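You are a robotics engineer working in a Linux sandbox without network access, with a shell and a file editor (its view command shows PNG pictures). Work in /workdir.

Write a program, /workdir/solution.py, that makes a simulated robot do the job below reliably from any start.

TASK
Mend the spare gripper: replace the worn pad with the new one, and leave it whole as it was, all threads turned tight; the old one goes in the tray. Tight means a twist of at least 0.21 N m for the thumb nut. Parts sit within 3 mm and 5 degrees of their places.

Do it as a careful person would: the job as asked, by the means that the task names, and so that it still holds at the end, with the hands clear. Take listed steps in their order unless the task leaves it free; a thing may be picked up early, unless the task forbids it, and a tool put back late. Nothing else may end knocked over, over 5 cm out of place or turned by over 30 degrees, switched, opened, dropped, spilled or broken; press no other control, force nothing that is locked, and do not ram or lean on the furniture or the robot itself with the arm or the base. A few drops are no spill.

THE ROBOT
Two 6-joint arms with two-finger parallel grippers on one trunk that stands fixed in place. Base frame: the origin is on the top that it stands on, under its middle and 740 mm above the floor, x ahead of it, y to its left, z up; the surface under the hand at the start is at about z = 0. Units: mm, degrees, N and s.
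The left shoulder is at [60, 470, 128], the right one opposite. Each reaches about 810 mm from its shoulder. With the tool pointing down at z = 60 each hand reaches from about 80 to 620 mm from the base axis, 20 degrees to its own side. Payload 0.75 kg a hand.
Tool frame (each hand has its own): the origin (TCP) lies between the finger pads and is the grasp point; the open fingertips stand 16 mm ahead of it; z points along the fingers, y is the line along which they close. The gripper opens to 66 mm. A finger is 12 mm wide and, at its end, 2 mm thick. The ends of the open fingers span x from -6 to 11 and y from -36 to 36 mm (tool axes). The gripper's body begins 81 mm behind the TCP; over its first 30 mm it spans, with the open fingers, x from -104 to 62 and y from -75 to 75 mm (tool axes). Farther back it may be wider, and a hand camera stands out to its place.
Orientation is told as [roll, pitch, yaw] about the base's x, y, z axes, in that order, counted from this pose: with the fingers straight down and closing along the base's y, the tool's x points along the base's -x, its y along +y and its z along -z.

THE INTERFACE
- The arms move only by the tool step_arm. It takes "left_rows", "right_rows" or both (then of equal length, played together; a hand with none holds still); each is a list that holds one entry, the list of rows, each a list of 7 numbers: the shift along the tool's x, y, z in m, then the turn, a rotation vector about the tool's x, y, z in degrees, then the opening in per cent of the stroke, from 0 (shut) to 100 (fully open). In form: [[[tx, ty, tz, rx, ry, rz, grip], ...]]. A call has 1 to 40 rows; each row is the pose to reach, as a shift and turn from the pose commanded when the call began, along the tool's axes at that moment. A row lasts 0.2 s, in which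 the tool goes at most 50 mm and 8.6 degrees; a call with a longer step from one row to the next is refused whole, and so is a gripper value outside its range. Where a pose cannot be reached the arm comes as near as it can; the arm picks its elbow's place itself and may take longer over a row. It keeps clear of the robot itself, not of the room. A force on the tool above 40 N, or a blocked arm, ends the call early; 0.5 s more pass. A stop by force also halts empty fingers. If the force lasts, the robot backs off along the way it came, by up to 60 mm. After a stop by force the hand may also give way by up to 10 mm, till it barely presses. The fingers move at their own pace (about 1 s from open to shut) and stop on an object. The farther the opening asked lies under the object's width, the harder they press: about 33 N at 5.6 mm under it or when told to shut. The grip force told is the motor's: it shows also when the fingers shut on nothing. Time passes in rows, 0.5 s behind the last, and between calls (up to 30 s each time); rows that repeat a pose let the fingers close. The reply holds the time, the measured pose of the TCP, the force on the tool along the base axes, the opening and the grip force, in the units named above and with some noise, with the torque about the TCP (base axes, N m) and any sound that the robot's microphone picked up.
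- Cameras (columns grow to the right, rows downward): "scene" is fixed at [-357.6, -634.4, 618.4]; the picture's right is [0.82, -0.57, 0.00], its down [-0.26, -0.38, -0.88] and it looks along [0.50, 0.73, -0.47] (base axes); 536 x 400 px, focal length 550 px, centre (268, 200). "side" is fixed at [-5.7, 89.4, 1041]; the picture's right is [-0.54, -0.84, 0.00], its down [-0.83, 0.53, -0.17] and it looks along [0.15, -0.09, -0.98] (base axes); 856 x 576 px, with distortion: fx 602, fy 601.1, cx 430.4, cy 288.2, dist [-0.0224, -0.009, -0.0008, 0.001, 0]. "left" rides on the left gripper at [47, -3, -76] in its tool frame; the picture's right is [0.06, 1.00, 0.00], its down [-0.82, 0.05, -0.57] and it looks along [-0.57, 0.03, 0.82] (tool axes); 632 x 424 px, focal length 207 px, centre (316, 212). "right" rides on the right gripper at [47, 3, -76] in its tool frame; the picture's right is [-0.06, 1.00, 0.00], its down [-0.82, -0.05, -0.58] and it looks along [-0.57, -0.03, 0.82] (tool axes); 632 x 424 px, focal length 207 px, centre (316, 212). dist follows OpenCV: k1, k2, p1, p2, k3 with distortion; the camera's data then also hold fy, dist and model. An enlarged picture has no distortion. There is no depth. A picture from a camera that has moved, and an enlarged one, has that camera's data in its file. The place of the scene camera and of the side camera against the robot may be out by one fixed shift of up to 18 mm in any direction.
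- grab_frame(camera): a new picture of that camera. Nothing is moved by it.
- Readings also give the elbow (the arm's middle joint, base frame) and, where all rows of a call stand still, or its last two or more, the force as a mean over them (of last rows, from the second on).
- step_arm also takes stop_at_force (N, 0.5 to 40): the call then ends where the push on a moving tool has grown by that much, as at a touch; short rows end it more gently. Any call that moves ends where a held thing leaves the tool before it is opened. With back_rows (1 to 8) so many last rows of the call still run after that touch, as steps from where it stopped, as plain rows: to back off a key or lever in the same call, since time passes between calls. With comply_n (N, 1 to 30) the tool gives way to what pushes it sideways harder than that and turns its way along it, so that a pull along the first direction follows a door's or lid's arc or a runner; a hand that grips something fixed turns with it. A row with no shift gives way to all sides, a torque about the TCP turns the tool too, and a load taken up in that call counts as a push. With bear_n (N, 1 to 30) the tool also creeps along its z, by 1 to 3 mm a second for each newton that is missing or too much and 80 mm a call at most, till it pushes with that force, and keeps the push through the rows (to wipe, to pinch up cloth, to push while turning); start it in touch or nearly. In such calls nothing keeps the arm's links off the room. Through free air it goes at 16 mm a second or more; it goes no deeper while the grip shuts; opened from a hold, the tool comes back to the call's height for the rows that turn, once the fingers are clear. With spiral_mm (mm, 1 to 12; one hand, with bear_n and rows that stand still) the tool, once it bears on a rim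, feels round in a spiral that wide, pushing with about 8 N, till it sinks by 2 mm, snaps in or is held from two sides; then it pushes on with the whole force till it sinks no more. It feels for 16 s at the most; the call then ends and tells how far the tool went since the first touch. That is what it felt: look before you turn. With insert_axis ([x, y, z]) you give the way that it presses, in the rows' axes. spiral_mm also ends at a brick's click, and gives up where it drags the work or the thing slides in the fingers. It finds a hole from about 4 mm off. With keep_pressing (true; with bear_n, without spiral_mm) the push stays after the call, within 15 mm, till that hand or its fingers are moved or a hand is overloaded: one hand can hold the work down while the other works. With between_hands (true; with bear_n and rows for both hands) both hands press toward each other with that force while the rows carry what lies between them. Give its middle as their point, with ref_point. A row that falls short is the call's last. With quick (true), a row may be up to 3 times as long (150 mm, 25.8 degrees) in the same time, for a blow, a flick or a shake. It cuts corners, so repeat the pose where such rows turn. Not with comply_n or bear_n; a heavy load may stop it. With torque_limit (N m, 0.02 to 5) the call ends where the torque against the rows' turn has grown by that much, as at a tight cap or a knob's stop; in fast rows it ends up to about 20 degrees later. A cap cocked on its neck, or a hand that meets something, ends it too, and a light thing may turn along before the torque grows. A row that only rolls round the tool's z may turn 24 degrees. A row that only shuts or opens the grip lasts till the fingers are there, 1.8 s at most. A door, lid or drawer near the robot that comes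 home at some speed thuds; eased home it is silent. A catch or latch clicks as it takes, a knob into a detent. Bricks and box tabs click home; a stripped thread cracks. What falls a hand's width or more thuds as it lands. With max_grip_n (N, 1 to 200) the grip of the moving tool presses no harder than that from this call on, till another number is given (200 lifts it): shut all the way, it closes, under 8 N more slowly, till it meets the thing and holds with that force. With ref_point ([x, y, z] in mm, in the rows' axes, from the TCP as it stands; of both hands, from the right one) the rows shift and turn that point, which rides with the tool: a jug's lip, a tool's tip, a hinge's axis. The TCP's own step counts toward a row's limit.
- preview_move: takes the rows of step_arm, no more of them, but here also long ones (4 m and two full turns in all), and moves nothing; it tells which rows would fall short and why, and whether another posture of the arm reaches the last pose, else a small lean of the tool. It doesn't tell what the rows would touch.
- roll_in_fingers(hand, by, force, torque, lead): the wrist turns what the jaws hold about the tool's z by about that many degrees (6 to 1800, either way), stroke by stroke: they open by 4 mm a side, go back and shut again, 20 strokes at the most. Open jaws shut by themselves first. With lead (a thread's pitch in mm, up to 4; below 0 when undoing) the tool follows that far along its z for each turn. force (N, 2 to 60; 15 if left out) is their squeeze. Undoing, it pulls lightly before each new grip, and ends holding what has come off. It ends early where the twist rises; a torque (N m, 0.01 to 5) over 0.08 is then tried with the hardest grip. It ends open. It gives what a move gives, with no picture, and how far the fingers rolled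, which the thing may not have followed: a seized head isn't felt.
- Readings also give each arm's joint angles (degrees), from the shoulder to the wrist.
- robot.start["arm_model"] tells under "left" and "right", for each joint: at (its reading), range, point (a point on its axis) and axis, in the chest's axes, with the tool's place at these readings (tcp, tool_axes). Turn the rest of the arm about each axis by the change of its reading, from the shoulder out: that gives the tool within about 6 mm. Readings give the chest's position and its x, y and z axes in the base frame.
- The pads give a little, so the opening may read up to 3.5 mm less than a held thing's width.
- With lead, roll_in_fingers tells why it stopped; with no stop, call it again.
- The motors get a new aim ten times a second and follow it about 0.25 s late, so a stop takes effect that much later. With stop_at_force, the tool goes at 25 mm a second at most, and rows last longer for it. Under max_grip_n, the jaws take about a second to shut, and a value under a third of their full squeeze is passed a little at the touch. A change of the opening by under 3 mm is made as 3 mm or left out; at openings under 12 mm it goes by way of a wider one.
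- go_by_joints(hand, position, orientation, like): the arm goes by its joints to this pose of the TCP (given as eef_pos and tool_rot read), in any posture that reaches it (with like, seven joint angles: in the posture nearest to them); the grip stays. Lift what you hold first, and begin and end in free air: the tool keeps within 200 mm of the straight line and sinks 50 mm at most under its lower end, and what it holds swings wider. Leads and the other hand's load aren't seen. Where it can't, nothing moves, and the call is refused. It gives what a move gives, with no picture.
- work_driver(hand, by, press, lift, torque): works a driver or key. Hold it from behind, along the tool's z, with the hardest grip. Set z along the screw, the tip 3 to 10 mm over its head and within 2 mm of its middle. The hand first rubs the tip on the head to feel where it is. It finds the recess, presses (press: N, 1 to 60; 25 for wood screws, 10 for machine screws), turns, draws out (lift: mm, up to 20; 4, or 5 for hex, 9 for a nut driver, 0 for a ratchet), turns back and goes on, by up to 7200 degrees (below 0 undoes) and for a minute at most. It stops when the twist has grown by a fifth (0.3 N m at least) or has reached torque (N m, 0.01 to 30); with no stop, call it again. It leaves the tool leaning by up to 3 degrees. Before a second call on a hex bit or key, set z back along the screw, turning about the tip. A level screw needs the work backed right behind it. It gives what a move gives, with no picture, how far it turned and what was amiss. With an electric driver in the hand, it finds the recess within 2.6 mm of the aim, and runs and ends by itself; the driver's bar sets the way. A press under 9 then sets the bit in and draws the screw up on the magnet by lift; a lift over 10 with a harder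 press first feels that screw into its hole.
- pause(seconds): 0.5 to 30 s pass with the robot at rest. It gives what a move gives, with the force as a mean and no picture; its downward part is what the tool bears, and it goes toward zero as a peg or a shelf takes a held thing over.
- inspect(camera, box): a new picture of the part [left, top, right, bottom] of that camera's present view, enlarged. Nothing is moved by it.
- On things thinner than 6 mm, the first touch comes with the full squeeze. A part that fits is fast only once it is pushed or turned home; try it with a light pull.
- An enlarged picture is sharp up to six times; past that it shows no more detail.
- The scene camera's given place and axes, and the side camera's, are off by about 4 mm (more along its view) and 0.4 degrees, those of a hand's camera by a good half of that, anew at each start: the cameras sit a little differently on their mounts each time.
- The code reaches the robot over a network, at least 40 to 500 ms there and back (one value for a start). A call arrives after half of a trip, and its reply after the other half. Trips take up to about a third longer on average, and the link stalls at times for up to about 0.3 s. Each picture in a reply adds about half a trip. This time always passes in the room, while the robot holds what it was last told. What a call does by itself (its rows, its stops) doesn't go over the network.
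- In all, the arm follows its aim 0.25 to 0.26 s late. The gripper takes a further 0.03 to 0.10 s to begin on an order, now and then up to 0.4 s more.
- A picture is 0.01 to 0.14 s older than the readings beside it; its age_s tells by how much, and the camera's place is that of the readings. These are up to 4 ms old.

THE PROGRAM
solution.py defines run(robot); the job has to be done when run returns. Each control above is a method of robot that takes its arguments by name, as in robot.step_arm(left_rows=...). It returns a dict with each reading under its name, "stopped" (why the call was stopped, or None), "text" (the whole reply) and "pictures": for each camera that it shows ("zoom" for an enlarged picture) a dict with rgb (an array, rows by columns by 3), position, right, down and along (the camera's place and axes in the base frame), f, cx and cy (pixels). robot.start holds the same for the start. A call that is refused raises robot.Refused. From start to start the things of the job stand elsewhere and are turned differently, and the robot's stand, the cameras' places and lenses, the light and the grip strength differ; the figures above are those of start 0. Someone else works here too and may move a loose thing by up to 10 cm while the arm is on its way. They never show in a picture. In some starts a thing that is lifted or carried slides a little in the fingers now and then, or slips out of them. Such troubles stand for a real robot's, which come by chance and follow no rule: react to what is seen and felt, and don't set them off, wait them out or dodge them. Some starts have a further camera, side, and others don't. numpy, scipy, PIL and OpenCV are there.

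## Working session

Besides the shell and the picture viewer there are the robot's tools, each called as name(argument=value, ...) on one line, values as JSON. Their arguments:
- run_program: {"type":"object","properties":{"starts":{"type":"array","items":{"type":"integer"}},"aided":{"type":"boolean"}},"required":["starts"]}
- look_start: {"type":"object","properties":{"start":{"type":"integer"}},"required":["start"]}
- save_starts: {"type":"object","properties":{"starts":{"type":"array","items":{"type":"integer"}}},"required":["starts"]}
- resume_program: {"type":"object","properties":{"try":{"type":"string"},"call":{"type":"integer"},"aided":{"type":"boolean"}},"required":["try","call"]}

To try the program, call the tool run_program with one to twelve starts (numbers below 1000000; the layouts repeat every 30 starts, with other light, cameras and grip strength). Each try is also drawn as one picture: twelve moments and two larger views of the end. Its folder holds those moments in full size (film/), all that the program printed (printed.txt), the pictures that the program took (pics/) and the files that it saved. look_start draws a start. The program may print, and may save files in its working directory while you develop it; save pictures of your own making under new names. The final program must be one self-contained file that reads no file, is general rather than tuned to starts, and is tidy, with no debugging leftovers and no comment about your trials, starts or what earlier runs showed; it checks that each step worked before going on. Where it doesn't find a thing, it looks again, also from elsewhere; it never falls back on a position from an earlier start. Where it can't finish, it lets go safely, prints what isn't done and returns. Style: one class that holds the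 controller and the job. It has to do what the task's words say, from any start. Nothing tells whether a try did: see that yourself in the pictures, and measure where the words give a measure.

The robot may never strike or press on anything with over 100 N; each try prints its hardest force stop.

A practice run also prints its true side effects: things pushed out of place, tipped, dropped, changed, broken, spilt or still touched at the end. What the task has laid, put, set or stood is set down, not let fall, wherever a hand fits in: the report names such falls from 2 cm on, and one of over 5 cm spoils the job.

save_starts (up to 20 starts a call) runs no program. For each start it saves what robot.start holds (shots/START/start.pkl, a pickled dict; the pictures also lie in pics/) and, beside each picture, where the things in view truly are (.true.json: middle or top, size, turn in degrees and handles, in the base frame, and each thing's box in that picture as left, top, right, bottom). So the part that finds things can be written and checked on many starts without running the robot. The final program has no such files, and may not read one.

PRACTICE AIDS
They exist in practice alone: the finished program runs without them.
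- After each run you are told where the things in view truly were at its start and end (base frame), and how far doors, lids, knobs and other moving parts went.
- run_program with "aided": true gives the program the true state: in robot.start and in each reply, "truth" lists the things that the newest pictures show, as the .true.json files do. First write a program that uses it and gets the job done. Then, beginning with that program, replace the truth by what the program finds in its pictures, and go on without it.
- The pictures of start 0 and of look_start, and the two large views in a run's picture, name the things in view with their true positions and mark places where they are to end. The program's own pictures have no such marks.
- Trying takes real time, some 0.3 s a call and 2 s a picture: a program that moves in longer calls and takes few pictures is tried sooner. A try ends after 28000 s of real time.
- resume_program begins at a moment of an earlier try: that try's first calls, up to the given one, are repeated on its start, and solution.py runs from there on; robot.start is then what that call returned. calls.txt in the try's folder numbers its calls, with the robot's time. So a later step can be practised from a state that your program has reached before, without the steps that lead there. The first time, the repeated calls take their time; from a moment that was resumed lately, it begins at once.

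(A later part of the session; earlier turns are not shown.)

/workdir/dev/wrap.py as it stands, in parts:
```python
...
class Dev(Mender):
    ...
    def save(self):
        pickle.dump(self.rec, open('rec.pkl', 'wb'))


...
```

run_program(starts=[258,259,260,261,262,263,264,265,266,267,268,269])

```text
start 258: the program ran to its end; ended at 721 s after 363 calls; force stops 0; side effects: none; picture: runs/054_start258/film.png
truly, at the start (base frame, mm): finger pad middle [320.0, 124.0, 88.0], turned 90.0 degrees; pad keeper middle [320.0, 162.0, 93.0], turned 90.0 degrees; new pad middle [417.0, 67.0, 26.0], turned 180.0 degrees; pad keeper middle [320.0, -22.0, 93.0], turned -90.0 degrees; thumb nut middle [320.0, 168.0, 107.0], turned -90.0 degrees; thumb nut middle [320.0, -28.0, 107.0], turned -90.0 degrees; worn pad middle [320.0, 16.0, 88.0], turned -90.0 degrees; scrap tray top [278.0, -216.0, 4.0], turned -126.0 degrees; tray middle [278.0, -216.0, 15.0], turned -126.0 degrees; leaflet middle [637.0, 96.0, 133.0], turned -86.0 degrees
truly, at the end (base frame, mm): finger pad middle [320.0, 124.0, 88.0], turned 90.0 degrees; pad keeper middle [320.0, 162.0, 93.0], turned 90.0 degrees; new pad middle [320.0, 15.0, 88.0], turned -90.0 degrees; pad keeper middle [320.0, -22.0, 93.0], turned -90.0 degrees; thumb nut middle [320.0, 168.0, 107.0], turned -90.0 degrees; thumb nut middle [320.0, -28.0, 107.0], turned -65.0 degrees; worn pad middle [274.0, -210.0, 30.0], turned 144.0 degrees; scrap tray top [278.0, -216.0, 4.0], turned -126.0 degrees; tray middle [278.0, -216.0, 15.0], turned -126.0 degrees
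The new pad is in, the nut is tight (0.31 N m) and the worn pad is in the tray.

start 259: the program ran to its end; ended at 715 s after 336 calls; force stops 0; side effects: none; picture: runs/054_start259/film.png
truly, at the start (base frame, mm): finger pad middle [170.0, 74.0, 88.0], turned 90.0 degrees; pad keeper middle [170.0, 112.0, 93.0], turned 90.0 degrees; new pad middle [70.0, 147.0, 26.0], turned 55.0 degrees; pad keeper middle [170.0, -72.0, 93.0], turned -90.0 degrees; thumb nut middle [170.0, 118.0, 107.0], turned -90.0 degrees; thumb nut middle [170.0, -78.0, 107.0], turned -90.0 degrees; worn pad middle [170.0, -34.0, 88.0], turned -90.0 degrees; scrap tray top [228.0, -249.0, 4.0], turned -97.0 degrees; leaflet middle [478.0, -67.0, 133.0], turned -84.0 degrees; tray middle [228.0, -249.0, 15.0], turned -97.0 degrees
truly, at the end (base frame, mm): finger pad middle [170.0, 74.0, 88.0], turned 90.0 degrees; pad keeper middle [170.0, 112.0, 93.0], turned 90.0 degrees; new pad middle [170.0, -34.0, 88.0], turned -90.0 degrees; pad keeper middle [170.0, -72.0, 93.0], turned -89.0 degrees; thumb nut middle [170.0, 118.0, 107.0], turned -90.0 degrees; thumb nut middle [170.0, -78.0, 107.0], turned -108.0 degrees; worn pad middle [231.0, -246.0, 30.0], turned -7.0 degrees; scrap tray top [228.0, -249.0, 4.0], turned -97.0 degrees; tray middle [228.0, -249.0, 15.0], turned -97.0 degrees; work gloves middle [502.0, 459.0, 13.0], turned -102.0 degrees; leaflet middle [478.0, -67.0, 133.0], turned -84.0 degrees
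The new pad is in, the nut is tight (0.31 N m) and the worn pad is in the tray.

start 260: the program ran to its end; ended at 672 s after 386 calls; force stops 0; side effects: none; picture: runs/054_start260/film.png
truly, at the start (base frame, mm): finger pad middle [270.0, 124.0, 88.0], turned 90.0 degrees; pad keeper middle [270.0, 162.0, 93.0], turned 90.0 degrees; new pad middle [184.0, 48.0, 26.0], turned -61.0 degrees; pad keeper middle [270.0, -22.0, 93.0], turned -90.0 degrees; thumb nut middle [270.0, 168.0, 107.0], turned -90.0 degrees; thumb nut middle [270.0, -28.0, 107.0], turned -90.0 degrees; worn pad middle [270.0, 16.0, 88.0], turned -90.0 degrees; scrap tray top [335.0, -215.0, 4.0], turned -81.0 degrees; tray middle [335.0, -215.0, 15.0], turned -81.0 degrees; leaflet middle [565.0, 114.0, 133.0], turned -78.0 degrees
truly, at the end (base frame, mm): finger pad middle [270.0, 124.0, 88.0], turned 90.0 degrees; pad keeper middle [270.0, 162.0, 93.0], turned 90.0 degrees; new pad middle [270.0, 15.0, 88.0], turned -90.0 degrees; pad keeper middle [270.0, -22.0, 93.0], turned -90.0 degrees; thumb nut middle [270.0, 168.0, 107.0], turned -90.0 degrees; thumb nut middle [270.0, -28.0, 107.0], turned -61.0 degrees; worn pad middle [338.0, -212.0, 30.0], turned 9.0 degrees; scrap tray top [335.0, -215.0, 4.0], turned -81.0 degrees; tray middle [335.0, -215.0, 15.0], turned -81.0 degrees
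Trying again: the keeper has slipped out of the fingers.
Trying again: the worn pad has slipped out of the fingers.
The new pad is in, the nut is tight (0.38 N m) and the worn pad is in the tray.

start 261: the program ran to its end; ended at 674 s after 339 calls; force stops 0; side effects: none; picture: runs/054_start261/film.png
truly, at the start (base frame, mm): finger pad middle [270.0, 74.0, 88.0], turned 90.0 degrees; pad keeper middle [270.0, 112.0, 93.0], turned 90.0 degrees; new pad middle [125.0, 282.0, 26.0], turned 20.0 degrees; pad keeper middle [270.0, -72.0, 93.0], turned -90.0 degrees; thumb nut middle [270.0, 118.0, 107.0], turned -90.0 degrees; thumb nut middle [270.0, -78.0, 107.0], turned -90.0 degrees; worn pad middle [270.0, -34.0, 88.0], turned -90.0 degrees; scrap tray top [268.0, -224.0, 4.0], turned -88.0 degrees; leaflet middle [457.0, -12.0, 133.0], turned -86.0 degrees; tray middle [268.0, -224.0, 15.0], turned -88.0 degrees
truly, at the end (base frame, mm): finger pad middle [270.0, 74.0, 88.0], turned 90.0 degrees; pad keeper middle [270.0, 112.0, 93.0], turned 90.0 degrees; new pad middle [270.0, -35.0, 88.0], turned -90.0 degrees; pad keeper middle [270.0, -72.0, 93.0], turned -90.0 degrees; thumb nut middle [270.0, 118.0, 107.0], turned -90.0 degrees; thumb nut middle [270.0, -78.0, 107.0], turned 58.0 degrees; worn pad middle [271.0, -222.0, 30.0], turned 3.0 degrees; scrap tray top [268.0, -224.0, 4.0], turned -88.0 degrees; tray middle [268.0, -224.0, 15.0], turned -88.0 degrees
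Trying again: the nut has slipped out of the fingers.
The new pad is in, the nut is tight (0.34 N m) and the worn pad is in the tray.

start 262: the program ran to its end; ended at 502 s after 249 calls; force stops 0; side effects: none; picture: runs/054_start262/film.png
truly, at the start (base frame, mm): finger pad middle [220.0, 74.0, 88.0], turned 90.0 degrees; pad keeper middle [220.0, 112.0, 93.0], turned 90.0 degrees; new pad middle [275.0, 224.0, 26.0], turned -124.0 degrees; pad keeper middle [220.0, -72.0, 93.0], turned -90.0 degrees; thumb nut middle [220.0, 118.0, 107.0], turned -90.0 degrees; thumb nut middle [220.0, -78.0, 107.0], turned -90.0 degrees; worn pad middle [220.0, -34.0, 88.0], turned -90.0 degrees; scrap tray top [223.0, -275.0, 4.0], turned -72.0 degrees; leaflet middle [466.0, -45.0, 133.0], turned -78.0 degrees; tray middle [223.0, -275.0, 15.0], turned -72.0 degrees
truly, at the end (base frame, mm): finger pad middle [220.0, 74.0, 88.0], turned 90.0 degrees; pad keeper middle [220.0, 112.0, 93.0], turned 90.0 degrees; new pad middle [220.0, -34.0, 88.0], turned -90.0 degrees; pad keeper middle [98.0, -261.0, 5.0], turned 0.0 degrees; thumb nut middle [220.0, 118.0, 107.0], turned -90.0 degrees; thumb nut middle [119.0, -162.0, 9.0], turned 103.0 degrees; worn pad middle [228.0, -273.0, 30.0], turned 18.0 degrees; scrap tray top [223.0, -275.0, 4.0], turned -72.0 degrees; tray middle [223.0, -275.0, 15.0], turned -72.0 degrees
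Trying again: something is in the way of the keeper.
Trying again: the right hand has no clear way to [224. -61. 137.].
Trying again: the right hand has no clear way to [224. -61. 137.].
Trying again: the right hand has no clear way to [224. -61. 137.].
Trying again: the right hand has no clear way to [224. -61. 137.].
Trying again: the right hand has no clear way to [224. -61. 137.].
Trying again: the right hand has no clear way to [224. -61. 137.].
Trying again: the right hand has no clear way to [224. -61. 137.].
Stopped, because the right hand has no clear way to [224. -61. 137.]. Not done: the keeper is not on the jaw; the nut is not on the jaw; the nut has not been tightened.

start 263: the program ran to its end; ended at 822 s after 430 calls; force stops 0; side effects: none; picture: runs/054_start263/film.png
truly, at the start (base frame, mm): finger pad middle [220.0, 74.0, 88.0], turned 90.0 degrees; pad keeper middle [220.0, 112.0, 93.0], turned 90.0 degrees; new pad middle [254.0, 256.0, 26.0], turned 156.0 degrees; pad keeper middle [220.0, -72.0, 93.0], turned -90.0 degrees; thumb nut middle [220.0, 118.0, 107.0], turned -90.0 degrees; thumb nut middle [220.0, -78.0, 107.0], turned -90.0 degrees; worn pad middle [220.0, -34.0, 88.0], turned -90.0 degrees; scrap tray top [256.0, -242.0, 4.0], turned -112.0 degrees; leaflet middle [493.0, -7.0, 133.0], turned -105.0 degrees; tray middle [256.0, -242.0, 15.0], turned -112.0 degrees; work gloves middle [552.0, 459.0, 13.0], turned -102.0 degrees
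truly, at the end (base frame, mm): finger pad middle [220.0, 74.0, 88.0], turned 90.0 degrees; pad keeper middle [220.0, 112.0, 93.0], turned 90.0 degrees; new pad middle [220.0, -34.0, 88.0], turned -90.0 degrees; pad keeper middle [220.0, -72.0, 93.0], turned -90.0 degrees; thumb nut middle [220.0, 118.0, 107.0], turned -90.0 degrees; thumb nut middle [220.0, -78.0, 107.0], turned -56.0 degrees; worn pad middle [258.0, -241.0, 30.0], turned -20.0 degrees; scrap tray top [256.0, -242.0, 4.0], turned -112.0 degrees; tray middle [256.0, -242.0, 15.0], turned -112.0 degrees
Trying again: the new pad has slipped out of the fingers.
Trying again: the new pad does not go down to its seat.
The new pad is in, the nut is tight (0.32 N m) and the worn pad is in the tray.

start 264: the program ran to its end; ended at 569 s after 340 calls; force stops 0; side effects: none; picture: runs/054_start264/film.png
truly, at the start (base frame, mm): finger pad middle [270.0, 74.0, 88.0], turned 90.0 degrees; pad keeper middle [270.0, 112.0, 93.0], turned 90.0 degrees; new pad middle [353.0, -84.0, 26.0], turned 173.0 degrees; pad keeper middle [270.0, -72.0, 93.0], turned -90.0 degrees; thumb nut middle [270.0, 118.0, 107.0], turned -90.0 degrees; thumb nut middle [270.0, -78.0, 107.0], turned -90.0 degrees; worn pad middle [270.0, -34.0, 88.0], turned -90.0 degrees; scrap tray top [155.0, -234.0, 4.0], turned -102.0 degrees; tray middle [155.0, -234.0, 15.0], turned -102.0 degrees; leaflet middle [564.0, 56.0, 133.0], turned -98.0 degrees
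truly, at the end (base frame, mm): finger pad middle [270.0, 74.0, 88.0], turned 90.0 degrees; pad keeper middle [270.0, 112.0, 93.0], turned 90.0 degrees; new pad middle [270.0, -35.0, 88.0], turned -90.0 degrees; pad keeper middle [270.0, -72.0, 93.0], turned -90.0 degrees; thumb nut middle [270.0, 118.0, 107.0], turned -90.0 degrees; thumb nut middle [270.0, -78.0, 107.0], turned 120.0 degrees; worn pad middle [160.0, -234.0, 30.0], turned -12.0 degrees; scrap tray top [155.0, -234.0, 4.0], turned -102.0 degrees; tray middle [155.0, -234.0, 15.0], turned -102.0 degrees
The new pad is in, the nut is tight (0.37 N m) and the worn pad is in the tray.

start 265: the program ran to its end; ended at 635 s after 319 calls; force stops 0; side effects: none; picture: runs/054_start265/film.png
truly, at the start (base frame, mm): finger pad middle [270.0, 24.0, 88.0], turned 90.0 degrees; pad keeper middle [270.0, 62.0, 93.0], turned 90.0 degrees; new pad middle [200.0, 182.0, 26.0], turned 144.0 degrees; pad keeper middle [270.0, -122.0, 93.0], turned -90.0 degrees; thumb nut middle [270.0, 68.0, 107.0], turned -90.0 degrees; thumb nut middle [270.0, -128.0, 107.0], turned -90.0 degrees; worn pad middle [270.0, -84.0, 88.0], turned -90.0 degrees; scrap tray top [190.0, -258.0, 4.0], turned -99.0 degrees; leaflet middle [553.0, -78.0, 133.0], turned -87.0 degrees; tray middle [190.0, -258.0, 15.0], turned -99.0 degrees
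truly, at the end (base frame, mm): finger pad middle [270.0, 24.0, 88.0], turned 90.0 degrees; pad keeper middle [270.0, 62.0, 93.0], turned 90.0 degrees; new pad middle [270.0, -84.0, 88.0], turned -90.0 degrees; pad keeper middle [270.0, -122.0, 93.0], turned -90.0 degrees; thumb nut middle [270.0, 68.0, 107.0], turned -90.0 degrees; thumb nut middle [270.0, -128.0, 107.0], turned -68.0 degrees; worn pad middle [194.0, -259.0, 30.0], turned -9.0 degrees; scrap tray top [190.0, -258.0, 4.0], turned -99.0 degrees; tray middle [190.0, -258.0, 15.0], turned -99.0 degrees
The new pad is in, the nut is tight (0.32 N m) and the worn pad is in the tray.

start 266: the program ran to its end; ended at 546 s after 328 calls; force stops 0; side effects: none; picture: runs/054_start266/film.png
truly, at the start (base frame, mm): finger pad middle [270.0, 74.0, 88.0], turned 90.0 degrees; pad keeper middle [270.0, 112.0, 93.0], turned 90.0 degrees; new pad middle [145.0, 111.0, 26.0], turned -116.0 degrees; pad keeper middle [270.0, -72.0, 93.0], turned -90.0 degrees; thumb nut middle [270.0, 118.0, 107.0], turned -90.0 degrees; thumb nut middle [270.0, -78.0, 107.0], turned -90.0 degrees; worn pad middle [270.0, -34.0, 88.0], turned -90.0 degrees; scrap tray top [266.0, -256.0, 4.0], turned -116.0 degrees; tray middle [266.0, -256.0, 15.0], turned -116.0 degrees; leaflet middle [560.0, -27.0, 133.0], turned -83.0 degrees
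truly, at the end (base frame, mm): finger pad middle [270.0, 74.0, 88.0], turned 90.0 degrees; pad keeper middle [270.0, 112.0, 93.0], turned 90.0 degrees; new pad middle [270.0, -35.0, 88.0], turned -90.0 degrees; pad keeper middle [270.0, -72.0, 93.0], turned -90.0 degrees; thumb nut middle [270.0, 118.0, 107.0], turned -90.0 degrees; thumb nut middle [270.0, -78.0, 107.0], turned -65.0 degrees; worn pad middle [270.0, -257.0, 30.0], turned -25.0 degrees; scrap tray top [266.0, -256.0, 4.0], turned -116.0 degrees; tray middle [266.0, -256.0, 15.0], turned -116.0 degrees
The new pad is in, the nut is tight (0.34 N m) and the worn pad is in the tray.

start 267: the program ran to its end; ended at 550 s after 337 calls; force stops 0; side effects: none; picture: runs/054_start267/film.png
truly, at the start (base frame, mm): finger pad middle [270.0, 74.0, 88.0], turned 90.0 degrees; pad keeper middle [270.0, 112.0, 93.0], turned 90.0 degrees; new pad middle [273.0, 290.0, 26.0], turned 121.0 degrees; pad keeper middle [270.0, -72.0, 93.0], turned -90.0 degrees; thumb nut middle [270.0, 118.0, 107.0], turned -90.0 degrees; thumb nut middle [270.0, -78.0, 107.0], turned -90.0 degrees; worn pad middle [270.0, -34.0, 88.0], turned -90.0 degrees; scrap tray top [139.0, -204.0, 4.0], turned -52.0 degrees; leaflet middle [548.0, -53.0, 133.0], turned -72.0 degrees; tray middle [139.0, -204.0, 15.0], turned -52.0 degrees
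truly, at the end (base frame, mm): finger pad middle [270.0, 74.0, 88.0], turned 90.0 degrees; pad keeper middle [270.0, 112.0, 93.0], turned 90.0 degrees; new pad middle [270.0, -35.0, 88.0], turned -90.0 degrees; pad keeper middle [270.0, -72.0, 93.0], turned -90.0 degrees; thumb nut middle [270.0, 118.0, 107.0], turned -90.0 degrees; thumb nut middle [270.0, -78.0, 107.0], turned -67.0 degrees; worn pad middle [145.0, -200.0, 30.0], turned 38.0 degrees; scrap tray top [139.0, -204.0, 4.0], turned -52.0 degrees; tray middle [139.0, -204.0, 15.0], turned -52.0 degrees
The new pad is in, the nut is tight (0.32 N m) and the worn pad is in the tray.

start 268: the program ran to its end; ended at 674 s after 316 calls; force stops 0; side effects: none; picture: runs/054_start268/film.png
truly, at the start (base frame, mm): finger pad middle [270.0, -26.0, 88.0], turned 90.0 degrees; pad keeper middle [270.0, 12.0, 93.0], turned 90.0 degrees; new pad middle [214.0, 157.0, 26.0], turned -88.0 degrees; pad keeper middle [270.0, -172.0, 93.0], turned -90.0 degrees; thumb nut middle [270.0, 18.0, 107.0], turned -90.0 degrees; thumb nut middle [270.0, -178.0, 107.0], turned -90.0 degrees; worn pad middle [270.0, -134.0, 88.0], turned -90.0 degrees; scrap tray top [240.0, -358.0, 4.0], turned -86.0 degrees; leaflet middle [453.0, -207.0, 133.0], turned -89.0 degrees; tray middle [240.0, -358.0, 15.0], turned -86.0 degrees
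truly, at the end (base frame, mm): finger pad middle [270.0, -26.0, 88.0], turned 90.0 degrees; pad keeper middle [270.0, 12.0, 93.0], turned 90.0 degrees; new pad middle [270.0, -135.0, 88.0], turned -90.0 degrees; pad keeper middle [270.0, -172.0, 93.0], turned -90.0 degrees; thumb nut middle [270.0, 18.0, 107.0], turned -90.0 degrees; thumb nut middle [270.0, -178.0, 107.0], turned -166.0 degrees; worn pad middle [244.0, -355.0, 30.0], turned 4.0 degrees; scrap tray top [240.0, -358.0, 4.0], turned -86.0 degrees; tray middle [240.0, -358.0, 15.0], turned -86.0 degrees; leaflet middle [453.0, -207.0, 133.0], turned -89.0 degrees
The new pad is in, the nut is tight (0.32 N m) and the worn pad is in the tray.

start 269: the program ran to its end; ended at 689 s after 332 calls; force stops 0; side effects: none; picture: runs/054_start269/film.png
truly, at the start (base frame, mm): finger pad middle [270.0, 124.0, 88.0], turned 90.0 degrees; pad keeper middle [270.0, 162.0, 93.0], turned 90.0 degrees; new pad middle [55.0, 100.0, 26.0], turned -78.0 degrees; pad keeper middle [270.0, -22.0, 93.0], turned -90.0 degrees; thumb nut middle [270.0, 168.0, 107.0], turned -90.0 degrees; thumb nut middle [270.0, -28.0, 107.0], turned -90.0 degrees; worn pad middle [270.0, 16.0, 88.0], turned -90.0 degrees; scrap tray top [213.0, -215.0, 4.0], turned -91.0 degrees; tray middle [213.0, -215.0, 15.0], turned -91.0 degrees; leaflet middle [551.0, 10.0, 133.0], turned -93.0 degrees
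truly, at the end (base frame, mm): finger pad middle [270.0, 124.0, 88.0], turned 90.0 degrees; pad keeper middle [270.0, 162.0, 93.0], turned 90.0 degrees; new pad middle [270.0, 15.0, 88.0], turned -90.0 degrees; pad keeper middle [270.0, -22.0, 93.0], turned -90.0 degrees; thumb nut middle [270.0, 168.0, 107.0], turned -90.0 degrees; thumb nut middle [270.0, -28.0, 107.0], turned -154.0 degrees; worn pad middle [218.0, -217.0, 30.0], turned -2.0 degrees; scrap tray top [213.0, -215.0, 4.0], turned -91.0 degrees; tray middle [213.0, -215.0, 15.0], turned -91.0 degrees
The new pad is in, the nut is tight (0.30 N m) and the worn pad is in the tray.
```

View /workdir/runs/054_start262/film.png

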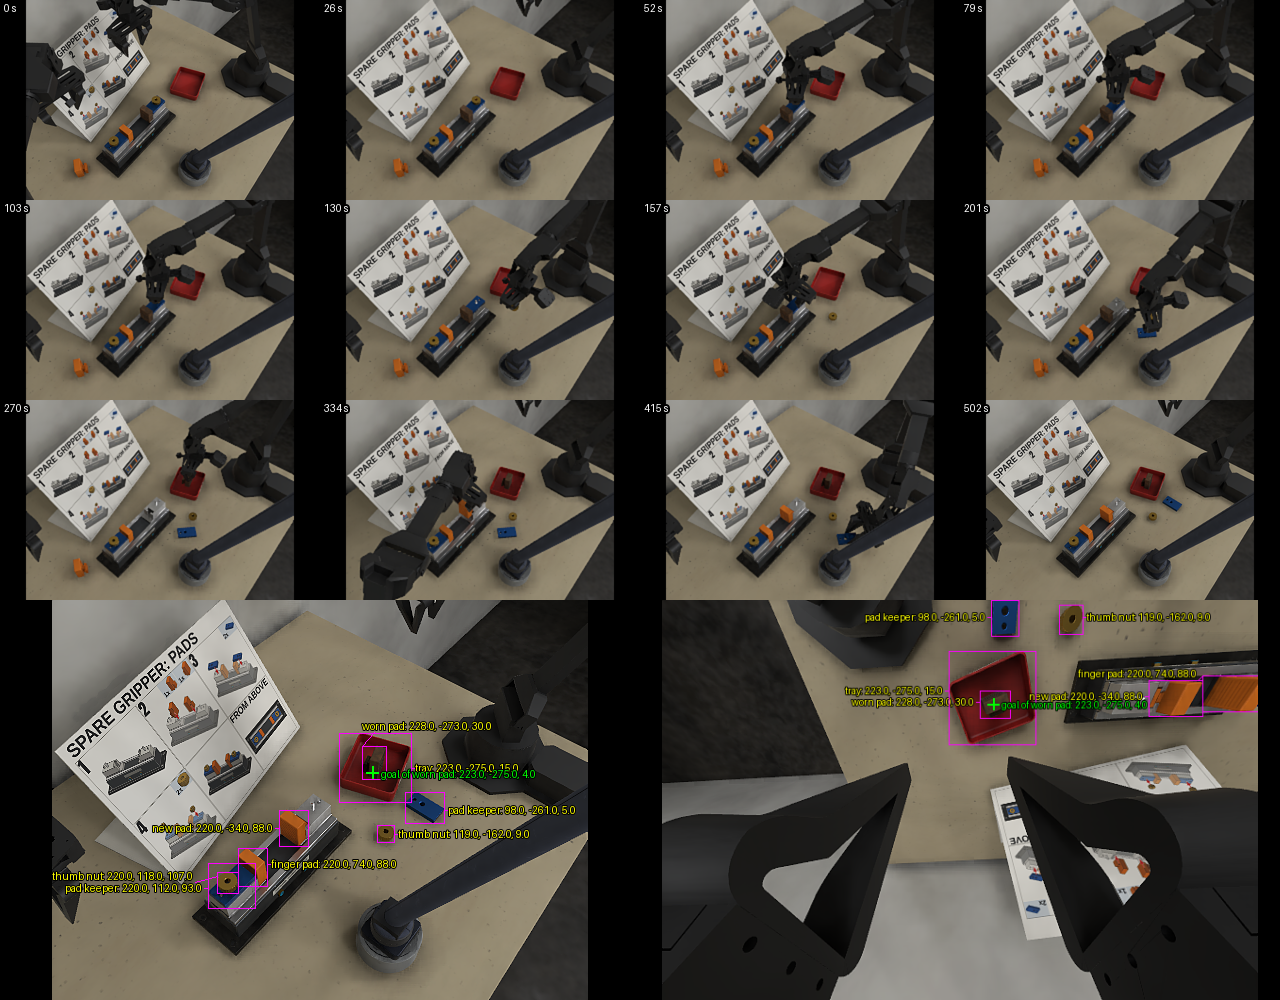

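```bash
cd /workdir && ls runs/054_start262 runs/054_start262/pics | head -120; tail -75 runs/054_start262/calls.txt | cut -c1-220; cat dev/rc.py; cat dev/full.py
```

```text
runs/054_start262:
calls.txt
film
film.png
pics
printed.txt
solution.py

runs/054_start262/pics:
000_left.json
000_left.png
000_right.json
000_right.png
000_scene.json
000_scene.png
000_side.json
000_side.png
002_left.json
002_left.png
005_right.json
005_right.png
007_zoom.json
007_zoom.png
008_right.json
008_right.png
010_right.json
010_right.png
013_right.json
013_right.png
015_zoom.json
015_zoom.png
016_left.json
016_left.png
020_left.json
020_left.png
022_left.json
022_left.png
026_right.json
026_right.png
027_zoom.json
027_zoom.png
030_right.json
030_right.png
031_zoom.json
031_zoom.png
096_right.json
096_right.png
097_zoom.json
097_zoom.png
107_right.json
107_right.png
108_zoom.json
108_zoom.png
115_zoom.json
115_zoom.png
118_right.json
118_right.png
119_zoom.json
119_zoom.png
128_right.json
128_right.png
129_zoom.json
129_zoom.png
137_right.json
137_right.png
140_right.json
140_right.png
141_zoom.json
141_zoom.png
143_right.json
143_right.png
144_zoom.json
144_zoom.png
146_right.json
146_right.png
147_zoom.json
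147_zoom.png
150_right.json
150_right.png
151_zoom.json
151_zoom.png
161_zoom.json
161_zoom.png
163_right.json
163_right.png
164_zoom.json
164_zoom.png
166_zoom.json
166_zoom.png
175_right.json
175_right.png
177_zoom.json
177_zoom.png
178_right.json
178_right.png
181_left.json
181_left.png
182_zoom.json
182_zoom.png
190_zoom.json
190_zoom.png
192_left.json
192_left.png
193_zoom.json
193_zoom.png
194_zoom.json
194_zoom.png
232_left.json
232_left.png
233_zoom.json
233_zoom.png
238_right.json
238_right.png
239_zoom.json
239_zoom.png
241_right.json
241_right.png
242_zoom.json
242_zoom.png
261_zoom.json
175 331.9 s step_arm
176 332.8 s step_arm
177 333.6 s step_arm
178 334.4 s step_arm
179 335.3 s step_arm
180 336.1 s step_arm
181 337.0 s step_arm
182 337.9 s step_arm
183 338.7 s step_arm
184 339.5 s step_arm
185 340.4 s step_arm
186 341.2 s step_arm
187 349.9 s step_arm
188 350.9 s step_arm
189 351.7 s step_arm
190 352.6 s step_arm
191 353.4 s step_arm
192 354.3 s step_arm
193 355.1 s step_arm
194 357.8 s step_arm
195 360.9 s step_arm
196 361.0 s grab_frame
197 361.7 s inspect
198 367.8 s step_arm
199 374.5 s step_arm
200 378.7 s step_arm
201 378.8 s grab_frame
202 379.1 s inspect
203 381.5 s step_arm
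204 381.6 s grab_frame
205 381.8 s inspect
206 383.2 s step_arm
207 385.1 s step_arm
208 386.1 s step_arm
209 387.5 s step_arm
210 389.0 s step_arm
211 391.9 s step_arm
212 392.9 s step_arm
213 394.3 s step_arm
214 395.4 s step_arm
215 396.8 s step_arm
216 397.9 s step_arm
217 399.3 s step_arm
218 400.7 s step_arm
219 402.2 s step_arm
220 403.6 s step_arm
221 403.8 s preview_move
222 406.9 s step_arm
223 407.1 s inspect
224 415.4 s step_arm
225 415.6 s preview_move
226 418.8 s step_arm
227 426.9 s step_arm
228 427.0 s preview_move
229 430.2 s step_arm
230 437.8 s step_arm
231 437.9 s preview_move
232 441.2 s step_arm
233 448.4 s step_arm
234 455.5 s step_arm
235 462.8 s step_arm
236 470.2 s step_arm
237 477.3 s step_arm
238 481.2 s step_arm
239 481.3 s grab_frame
240 481.5 s inspect
241 484.0 s step_arm
242 485.6 s step_arm
243 486.5 s step_arm
244 488.6 s step_arm
245 488.7 s preview_move
246 492.2 s step_arm
247 493.3 s step_arm
248 499.7 s step_arm
249 502.4 s step_arm
import sys, pickle, numpy as np
np.set_printoptions(precision=1, suppress=True, linewidth=170)
rec = pickle.load(open(sys.argv[1] + '/rec.pkl', 'rb'))
for a in sys.argv[2:]:
    lo, hi = (a.split('-') * 2)[:2]
    for k in range(int(lo), int(hi) + 1):
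        c, arg, r = rec[k - 1]
        h = 'left' if 'left_rows' in arg else 'right'
        rows = arg.get(h + '_rows')
        t = r['text'].split('chest axes')[-1].split('\n', 1)[1:]
        print(k, c, h, {x: y for x, y in arg.items() if 'rows' not in x}, None if rows is None else (len(rows[0]), np.array(rows[0][-1]) * [1000, 1000, 1000, 1, 1, 1, 1]), r.get(h + '_eef_pos'), r.get(h + '_tool_rot'), r.get(h + '_wrist_force'), r.get(h + '_opening'), r['stopped'], t[0].strip()[:200] if t else '')
def run(robot):
    m = Dev(robot)
    try: m.run()
    except TooLong: print('Stopped: too long')
    finally: m.save()
```

```bash
cd /workdir && ls runs/054_start262/pics | tail -14; cat runs/054_start262/pics/261_zoom.json; echo; cat build.sh; ls dev; sed -n 1,200p dev/devbase.py 2>/dev/null | head -5
```

```text
238_right.json
238_right.png
239_zoom.json
239_zoom.png
241_right.json
241_right.png
242_zoom.json
242_zoom.png
261_zoom.json
261_zoom.png
280_right.json
280_right.png
281_zoom.json
281_zoom.png
{"position": [25.3, -112.7, 147.9], "right": [0.6718, -0.7403, -0.0246], "down": [-0.736, -0.6708, 0.0908], "along": [-0.0838, -0.0429, -0.9955], "f": 438.2, "cx": 322.4, "cy": 283.0, "age_s": 0.036}
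#!/bin/bash
# usage: build.sh dev/test.py
cd /workdir
cat src/a_geom.py src/b_vis.py src/[c-y]_*.py > dev/lib.py
if [ -n "$1" ]; then cat dev/lib.py dev/wrap.py "$@" > solution.py; else cat dev/lib.py src/z_run.py > solution.py; fi
python -m py_compile solution.py && wc -l solution.py
ba.py
base0.py
chaos.py
e1.py
e2.py
e3.py
e4.py
ed.py
ev.sh
fin.py
final_v1.py
final_v2.py
final_v3.py
final_v4.py
full.py
g1.py
g2.py
g3.py
g4.py
g5.py
g6.py
g7.py
h1.py
lay.py
lib.py
m1.py
m2.py
m3.py
m4.py
m5.py
m6.py
m7.py
m8.py
m9.py
meas.py
mk.py
mo.py
n1.py
n2.py
n3.py
p1.py
p2.py
p3.py
p4.py
plot.py
pre.py
rc.py
rec.py
slips.py
src_v1
src_v2
src_v3
src_v4
src_v5
sv.py
t1.py
t2.py
t3.py
t4.py
t5.py
t6.py
t7.py
t8.py
t9.py
t_edge.py
t_fall.py
t_go.py
t_tray.py
tr.sh
vis0.py
wrap.py
```

```bash
cd /workdir && python - <<'E'
from PIL import Image
import glob
fs=['137_right','140_right','141_zoom','238_right','241_right','261_zoom']
ims=[Image.open(f'runs/054_start262/pics/{f}.png').convert('RGB') for f in fs]
W=Image.new('RGB',(632*3,424*2))
for i,im in enumerate(ims):
    im.thumbnail((632,424)); W.paste(im,(632*(i%3),424*(i//3)))
W.resize((1422,636)).save('/tmp/m.png')
E
```

```text
(no output)
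```

View /tmp/m.png

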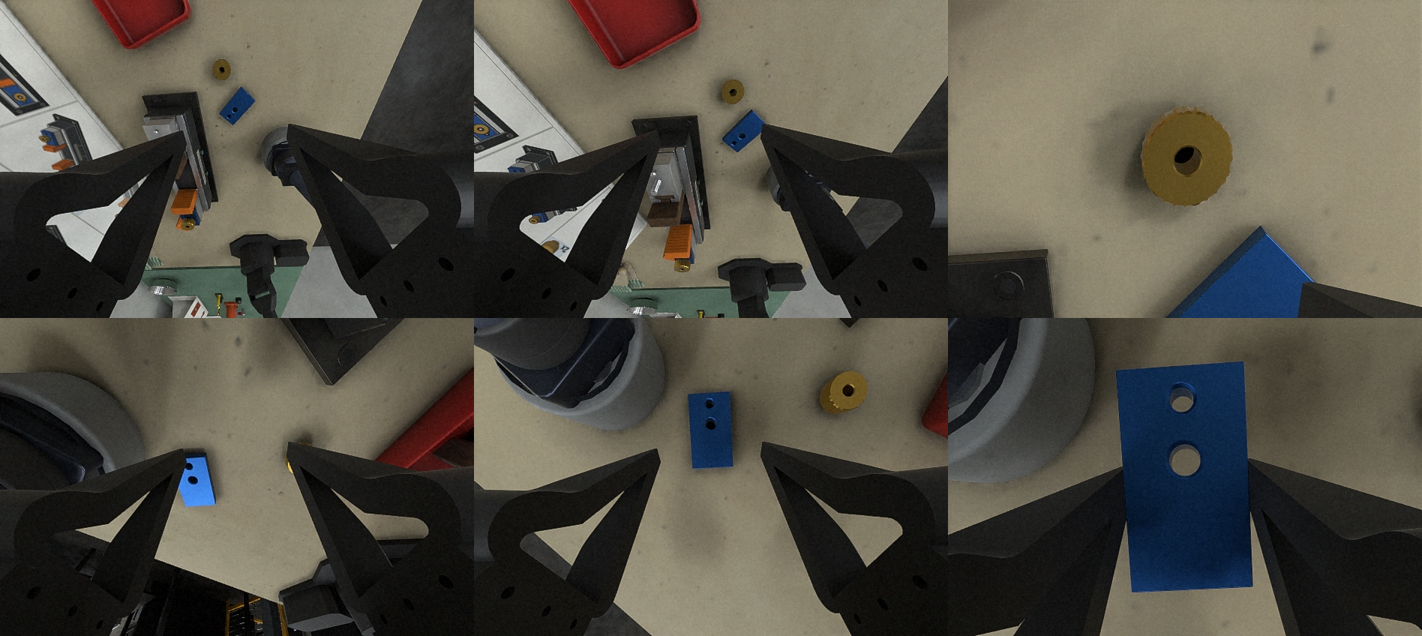

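save_starts(starts=[262])

```text
shots/262: start.pkl, pics/000_scene.true.json, pics/000_right.true.json, pics/000_left.true.json, pics/000_side.true.json
```

```bash
cd /workdir && cat dev/wrap.py; echo ------; cat dev/t_go.py; echo ------; cat dev/sv.py; echo -----; cat dev/chaos.py; cat dev/ed.py; cat dev/tr.sh; cat dev/fin.py
```

```text
# ================================================================ development wrapper
import builtins, pickle, time
np.set_printoptions(precision=2, suppress=True, linewidth=170)
T0 = time.time()
_LOG = open('log.txt', 'w')
def log(*a): builtins.print(*a, file=_LOG, flush=True)
def print(*a): log(*a); str(a[0]).startswith('Trying') or builtins.print(*a)
class TooLong(Exception): pass
MAXCALLS = 900
class Dev(Mender):
    def __init__(self, robot):
        self.rec = []; self.npic = 0; self.ncall = 0
        super().__init__(robot)
    def call(self, control, **arguments):
        r = super().call(control, **arguments)
        self.ncall += 1
        if self.ncall > MAXCALLS: log('FAILED too long'); raise TooLong
        self.rec.append((control, arguments, {k: v for k, v in r.items() if k != 'pictures'}))
        return r
    def show(self, hand, tag=''):
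        r = self.now
        T = self.tool(hand)
        log(tag, 'c', self.ncall, 't', r['time'], 'tool', T[:3, 3], 'yaw %.1f' % yaw_of(T), 'lag', self.aim[hand] - self.angles(hand), 'F', r[hand + '_wrist_force'], r[hand + '_moment'], 'g', r[hand + '_opening'], r[hand + '_finger_force'], r['stopped'])
    def truth(self, name, pick=min):
        return pick([t for t in self.now['truth'] if t['name'] == name], key=lambda t: t['centre'][1])
    def checkpoint(self, name):
        d = {k: v for k, v in self.__dict__.items() if k not in ('robot', 'rec')}
        pickle.dump(d, open('cp_%s_%d.pkl' % (name, self.ncall), 'wb')); log('=== checkpoint', name, self.ncall, 't', self.now['time'], 'real %.0f' % (time.time() - T0))
    @classmethod
    def restore(cls, robot, path):
        m = cls.__new__(cls); m.__dict__.update(pickle.load(open(path, 'rb'))); m.robot = robot; m.rec = []; m.now.update(robot.start); m.__dict__.setdefault('visits', 0); return m
    def settle(self, hand, goal, point=TIP, **kw):
        n = self.ncall; super().settle(hand, goal, point, **kw)
        log('  settle', self.ncall - n, gap(goal @ pose(point), self.tool(hand) @ pose(point)))
    def lower(self, hand, goal, force, *a, **kw):
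        n = self.ncall; r = super().lower(hand, goal, force, *a, **kw)
        log('  lower', self.ncall - n, gap(goal, self.tool(hand)), 'F', self.now[hand + '_wrist_force'], self.now['stopped']); return r
    def sink(self, hand, floor, force):
        n = self.ncall; T = self.tool(hand); super().sink(hand, floor, force)
        log('  sink', self.ncall - n, gap(self.tool(hand) @ pose(TIP), T @ pose(TIP)), 'over floor %.1f' % (self.tool(hand)[2, 3] - floor), 'F', self.now[hand + '_wrist_force'])
    def sight(self, hand, name):
        ok = super().sight(hand, name); T = self.loose.get(name); log('  sight', hand, name, None if T is None else (T[:3, 3], 'yaw %.1f tilt %.1f' % (yaw_of(T), tilt_of(T))))
        if T is not None: self.tr(name, T)
        return ok
    def refine(self, views, name, guess, lean):
        s, T = super().refine(views, name, guess, lean); QUIET or log('  fit refine %.2f' % s); self.scores.append(round(s, 2)); return s, T
    scores = []
    def locate(self, hand, name, place):
        self.scores = []; t = time.process_time(); ok = super().locate(hand, name, place); T = self.loose.get(name)
        log('  locate', name, place, None if T is None else (middle_of(name, T), 'yaw %.1f tilt %.1f' % (yaw_of(T), tilt_of(T))), len(self.scores) // 2, [float(s) for s in sorted(self.scores[1::2])[::-1][:4]], 'cpu %.0f' % (time.process_time() - t), 'fit', NF[0])
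        self.tr(name, T if ok else pose(place)); return ok
    def make_out(self, name, views, masks, close):
        d = {k: v for k, v in self.__dict__.items() if k not in ('robot', 'rec', 'lens')}; d['now'] = {k: v for k, v in self.now.items() if k != 'pictures'}
        global QUIET; QUIET = True
        try: s, T = super().make_out(name, views, masks, close)
        finally: QUIET = False
        pickle.dump((d, name, views, masks, close, s, T), open('mo_%d.pkl' % self.ncall, 'wb'))
        fit(close, PARTS[name]['shape'], T, TABLE + self.obstacles(name), [1e-3] * 6, (0, 0, 0), 2); log('  make_out %.2f' % s)
        return s, T
    def note(self, name, views):
        r = super().note(name, views)
        if r: T = self.loose[name]; log('  note', name, T[:3, 3], 'yaw %.1f tilt %.1f' % (yaw_of(T), tilt_of(T)))
        return r
    def next_move(self, name):
        t = time.process_time(); gr, h, g, p = r = super().next_move(name); log('  next_grip', name, h, gr.upper(), '%.0fs' % (time.process_time() - t), 'yaw %.0f tilt %.0f' % (yaw_of(g), 180 - tilt_of(g)), None if p is None else (p[:3, 3], 'tilt %.0f' % tilt_of(p))); return r
    def at_seat(self, view, rig, name):
        e = super().at_seat(view, rig, name); log('  at_seat', name, e); return e
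    def turn_nut(self, hand, by, step, **kw):
        r = super().turn_nut(hand, by, step, **kw); log('  turn', by, 'rise %.2f' % self.rise, 'F', self.now[hand + '_wrist_force'], 'M', self.now[hand + '_moment'][2], 'g', self.now[hand + '_opening'], self.now[hand + '_finger_force']); return r
    def comes_free(self, hand):
        r = super().comes_free(hand); log('  free?', r, [x[2].get(hand + '_wrist_force') for x in self.rec[-2:]]); return r
    def step(self):
        self.nstep = getattr(self, 'nstep', 0) + 1
        self.checkpoint('s%02d' % self.nstep); log('STEP', self.on_rig, 'held', {h: n for h, (n, _) in self.held.items()}, 'loose', {n: T[:3, 3].round().tolist() for n, T in self.loose.items()}, 'binned', self.binned())
        try: return super().step()
        except Trouble as e: log('TROUBLE', self.ncall, e); self.checkpoint('t%02d' % self.nstep); raise
    def sight_held(self, hand):
        ok = super().sight_held(hand); n, T = self.held[hand]
        log('  held', ok, n, apply(inv(T), TIP), 'tool z in part', T[2, :3], 'open', self.now[hand + '_opening']); self.tr(n, self.tool(hand) @ T); return ok
    def tr(self, n, T):
        if not self.now.get('truth'): return
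        c = apply(T, {'nut': (0, 0, 9), 'keeper': (0, 6, 5), 'tray': (0, 0, 15)}.get(n, (0, -6.5, 26)))
        L = [t for t in self.now['truth'] if t['name'] == {'nut': 'thumb nut', 'keeper': 'pad keeper'}.get(n, n) and 'centre' in t]
        if L:
            t = min(L, key=lambda t: np.linalg.norm(t['centre'] - c))
            log('     truth', n, t['centre'], t['yaw'], t['tilt'], 'mine-true', c - t['centre'], 'yaw %.1f tilt %.1f' % ((yaw_of(T) - 90 - t['yaw'] + 180) % 360 - 180, tilt_of(T)))
    def gauge_joints(self, view, rig):
        super().gauge_joints(view, rig); log('  zero', view['hand'], self.zero[view['hand']], 'rig', self.rig[:2, 3], '%.2f' % yaw_of(self.rig))
    chaos = 0
    def carry(self, hand, name, T):
        super().carry(hand, name, T); self.left_to_go = None
        if self.chaos and self.rng.random() < (0.7 if name == 'new pad' else 0.2 if 'worn pad' in self.on_rig else 0.45):
            self.left_to_go = self.rng.uniform(25, 110) if self.rng.random() < 0.85 else self.rng.uniform(110, 250)
    def send(self, hand, rows, aim, **kw):
        if self.chaos and hand in self.held and self.left_to_go is not None and 'bear_n' not in kw:
            P = np.vstack([np.zeros(3), np.array(rows)[:, :3] * 1000]); d = np.cumsum(np.linalg.norm(np.diff(P, axis=0), axis=1))
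            if d[-1] > self.left_to_go:
                k = int(np.argmax(d > self.left_to_go)); self.chaos -= 1; self.left_to_go = None; name = self.held.pop(hand)[0]
                R = [list(map(float, r)) for r in rows] + [list(map(float, rows[-1]))] * 3; g = 100 * (self.now[hand + '_opening'] + 8) / 66
                self.call('step_arm', **{hand + '_rows': [[r + [0 if i < k else g] for i, r in enumerate(R[:k + 3][:40])]]})
                self.call('step_arm', **{hand + '_rows': [[[0, 0, 0, 0, 0, 0, 0]] * 2]})
                last = R[:k + 3][:40][-1]; T = self.forward(hand, self.aim[hand])[0] @ pose(np.multiply(last[:3], 1000), last[3:])
                self.aim[hand] = self.solve(hand, T, self.angles(hand)); self.active = hand
                log('DROP', name, self.tool(hand)[:3, 3]); raise Trouble(f'the {name} has slipped (let fall)')
            self.left_to_go -= d[-1]
        r = super().send(hand, rows, aim, **kw)
        if r: log('  STOP', self.ncall, r, self.now[hand + '_wrist_force'])
        tail = self.now['text'].split('chest axes')[-1].split('\n', 1)[1:]
        if tail and tail[0].strip() and tail[0].strip() != r: log('  TEXT', self.ncall, tail[0].strip()[:300])
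        return r
    def save(self):
        pickle.dump(self.rec, open('rec.pkl', 'wb'))


_rw = right_way
def right_way(views, name, T):
    r = _rw(views, name, T)
    if 'twin' in PARTS[name] and not QUIET:
        twin = T @ twist(np.r_[0, 0, 0, PARTS[name]["twin"]], np.array(PARTS[name]["middle"]))
        log('  holes', name, '%.2f %.2f' % tuple(sum(holes_shown(v, name, a) for v in views) for a in (T, twin)), 'tilt %.0f' % tilt_of(T), 'FLIP' if r is not T else '')
    return r
_fit = fit
NF = [0]; QUIET = False
def fit(views, solids, guess, others, spread, centre, reach, slack=0.0):
    T, share = _fit(views, solids, guess, others, spread, centre, reach, slack)
    if QUIET: return T, share
    NF[0] += 1
    ims = []
    for v in views:
        im = np.ascontiguousarray(np.clip((np.abs(v["rgb"][:, :, ::-1]) / 255.) ** 0.75 * 280, 0, 255).astype(np.uint8))
        for TT, col in ((guess, (0, 0, 255)), (T, (0, 255, 0))):
            P, n, st = outline(v, moved(solids, TT), others)
            for u in project(v, P) if len(P) else []: cv2.circle(im, (int((u[0] - .5) * 8), int((u[1] - .5) * 8)), 4, col, -1, cv2.LINE_AA, 3)
        cv2.putText(im, '%d %.2f' % (NF[0], share), (4, 16), 0, .5, (0, 255, 255))
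        ims.append(cv2.resize(im, (632, 424)) if im.shape[:2] != (424, 632) else im)
    cv2.imwrite('fit%03d.jpg' % NF[0], np.hstack(ims), [1, 88])
    c = pose(centre)
    log('  fit', NF[0], 'share %.2f' % share, 'moved', gap(T @ c, guess @ c), 'at', T[:3, 3], 'yaw %.1f tilt %.1f' % (yaw_of(T), tilt_of(T)))
    return T, share
------
MAXCALLS = 260
def run(robot):
    m = Dev.restore(robot, CP)
    m.balked = False
    m.ncall = 0; m.chaos = 0
    try: m.run()
    except TooLong: pass
    finally: m.save()
------
"""rebuild the survey views of a run"""
import sys, pickle, json, glob, re, os
sys.path.insert(0,'/workdir')
import numpy as np
from PIL import Image
from solution import *
np.set_printoptions(precision=1, suppress=True, linewidth=200)
def survey(d):
    f = glob.glob(d + '/cp_s02_*.pkl')
    if not f or not os.path.exists(d + '/rec.pkl'): return None
    n = int(re.search(r'_(\d+)\.pkl', f[0]).group(1))
    m = Mender.__new__(Mender); m.__dict__.update(pickle.load(open(f[0], 'rb')))
    if m.rig is None or m.free is None: return None
    rec = pickle.load(open(d + '/rec.pkl', 'rb'))
    views, truth = [], {}
    m.gain, done = {h: np.ones(3) for h in HANDS}, set()
    files = [p for p in sorted(glob.glob(d + '/pics/*.png')) if '/000_' not in p and 'zoom' not in p]
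    for k, (c, a, r) in enumerate(rec, 1):
        for t in r.get('truth', []): truth.setdefault(t['name'], t)
        if k > n: continue
        m.now.update(r)
        if c == 'grab_frame':
            h = a['camera']
            if len(views) >= len(files): return None
            p = files[len(views)][:-4]
            if not p.endswith(h): return None
            pic = json.load(open(p + '.json')); pic['rgb'] = np.array(Image.open(p + '.png').convert('RGB'))
            if h not in done:
                done.add(h); m.gain[h] = white_balance(m.hand_view(h, pic))
            views.append(m.hand_view(h, pic))
    return m, views, truth
-----
def run(robot):
    m = Dev(robot); m.chaos = 4; m.rng = np.random.default_rng(int(abs(np.sum(m.now['left_eef_pos'])) * 10) + SEED); m.left_to_go = None
    try: m.run()
    except TooLong: print('Stopped: too long')
    finally: m.save()
SEED = 13
def _p(f): return '/workdir/' + (f if '.' in f else 'src/%s.py' % f)
def sub(f,a,b):
    f=_p(f); s=open(f).read(); assert s.count(a)==1,(f,a,s.count(a)); open(f,'w').write(s.replace(a,b))
def cut(f,a,b,new):
    """replace from the start of a up to (not including) b"""
    f=_p(f); s=open(f).read(); assert s.count(a)==1,(f,a,s.count(a)); i=s.index(a); j=s.index(b,i+1) if b else len(s); open(f,'w').write(s[:i]+new+s[j:])
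#!/bin/bash
# usage: tr.sh NNN  -> troubles per start
for d in $(ls -d /workdir/runs/$1_start* | sort -V); do echo "== ${d##*start}: $(/workdir/dev/ev.sh $d 900 | grep -E "TROUBLE|STOP|DRAG|PUSH|^Stopped" | grep -v -E "torque grew|sank and bears" | sed -e 's/TROUBLE //; s/ has slipped out of the fingers/ SLIP/; s/ has slipped (let fall)/ DROP/; s/ next_grip \(.*\) DRAG.*/drag \1/; s/ next_grip \(.*\) PUSH.*/push \1/; s/stopped in row.*force on the tool.*got/force/; s/the //' | uniq | tr '\n' ';' | cut -c1-${2:-600}) $(grep -c 'at_seat.*False' $d/log.txt | sed 's/^0$//')"; done
import sys, glob, pickle, numpy as np
for d in sorted(glob.glob('/workdir/runs/%s_start*' % sys.argv[1])):
    rec = pickle.load(open(d + '/rec.pkl', 'rb'))
    M = [r['right_moment'][2] for c, a, r in rec if c == 'step_arm' and 'right_rows' in a and len(a['right_rows'][0]) == 1 and abs(a['right_rows'][0][0][5] - 2.5) < 1e-6]
    D = [r['right_moment'][2] for c, a, r in rec if c == 'step_arm' and a.get('torque_limit') == 0.12 and not r['stopped']]
    F = max(np.linalg.norm(r.get(h + '_wrist_force', [0])) for c, a, r in rec for h in ('left', 'right'))
    k = [t for c, a, r in rec[-30:] for t in r.get('truth') or [] if t['name'] in ('pad keeper', 'thumb nut', 'new pad')]
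    print(d[-12:], 'drag', np.round(np.median(D), 2) if D else None, 'twist', M[-4:], len(M), 'Fmax %.0f' % F, 'tilts', sorted({t['tilt'] for t in k if 'tilt' in t}))
```

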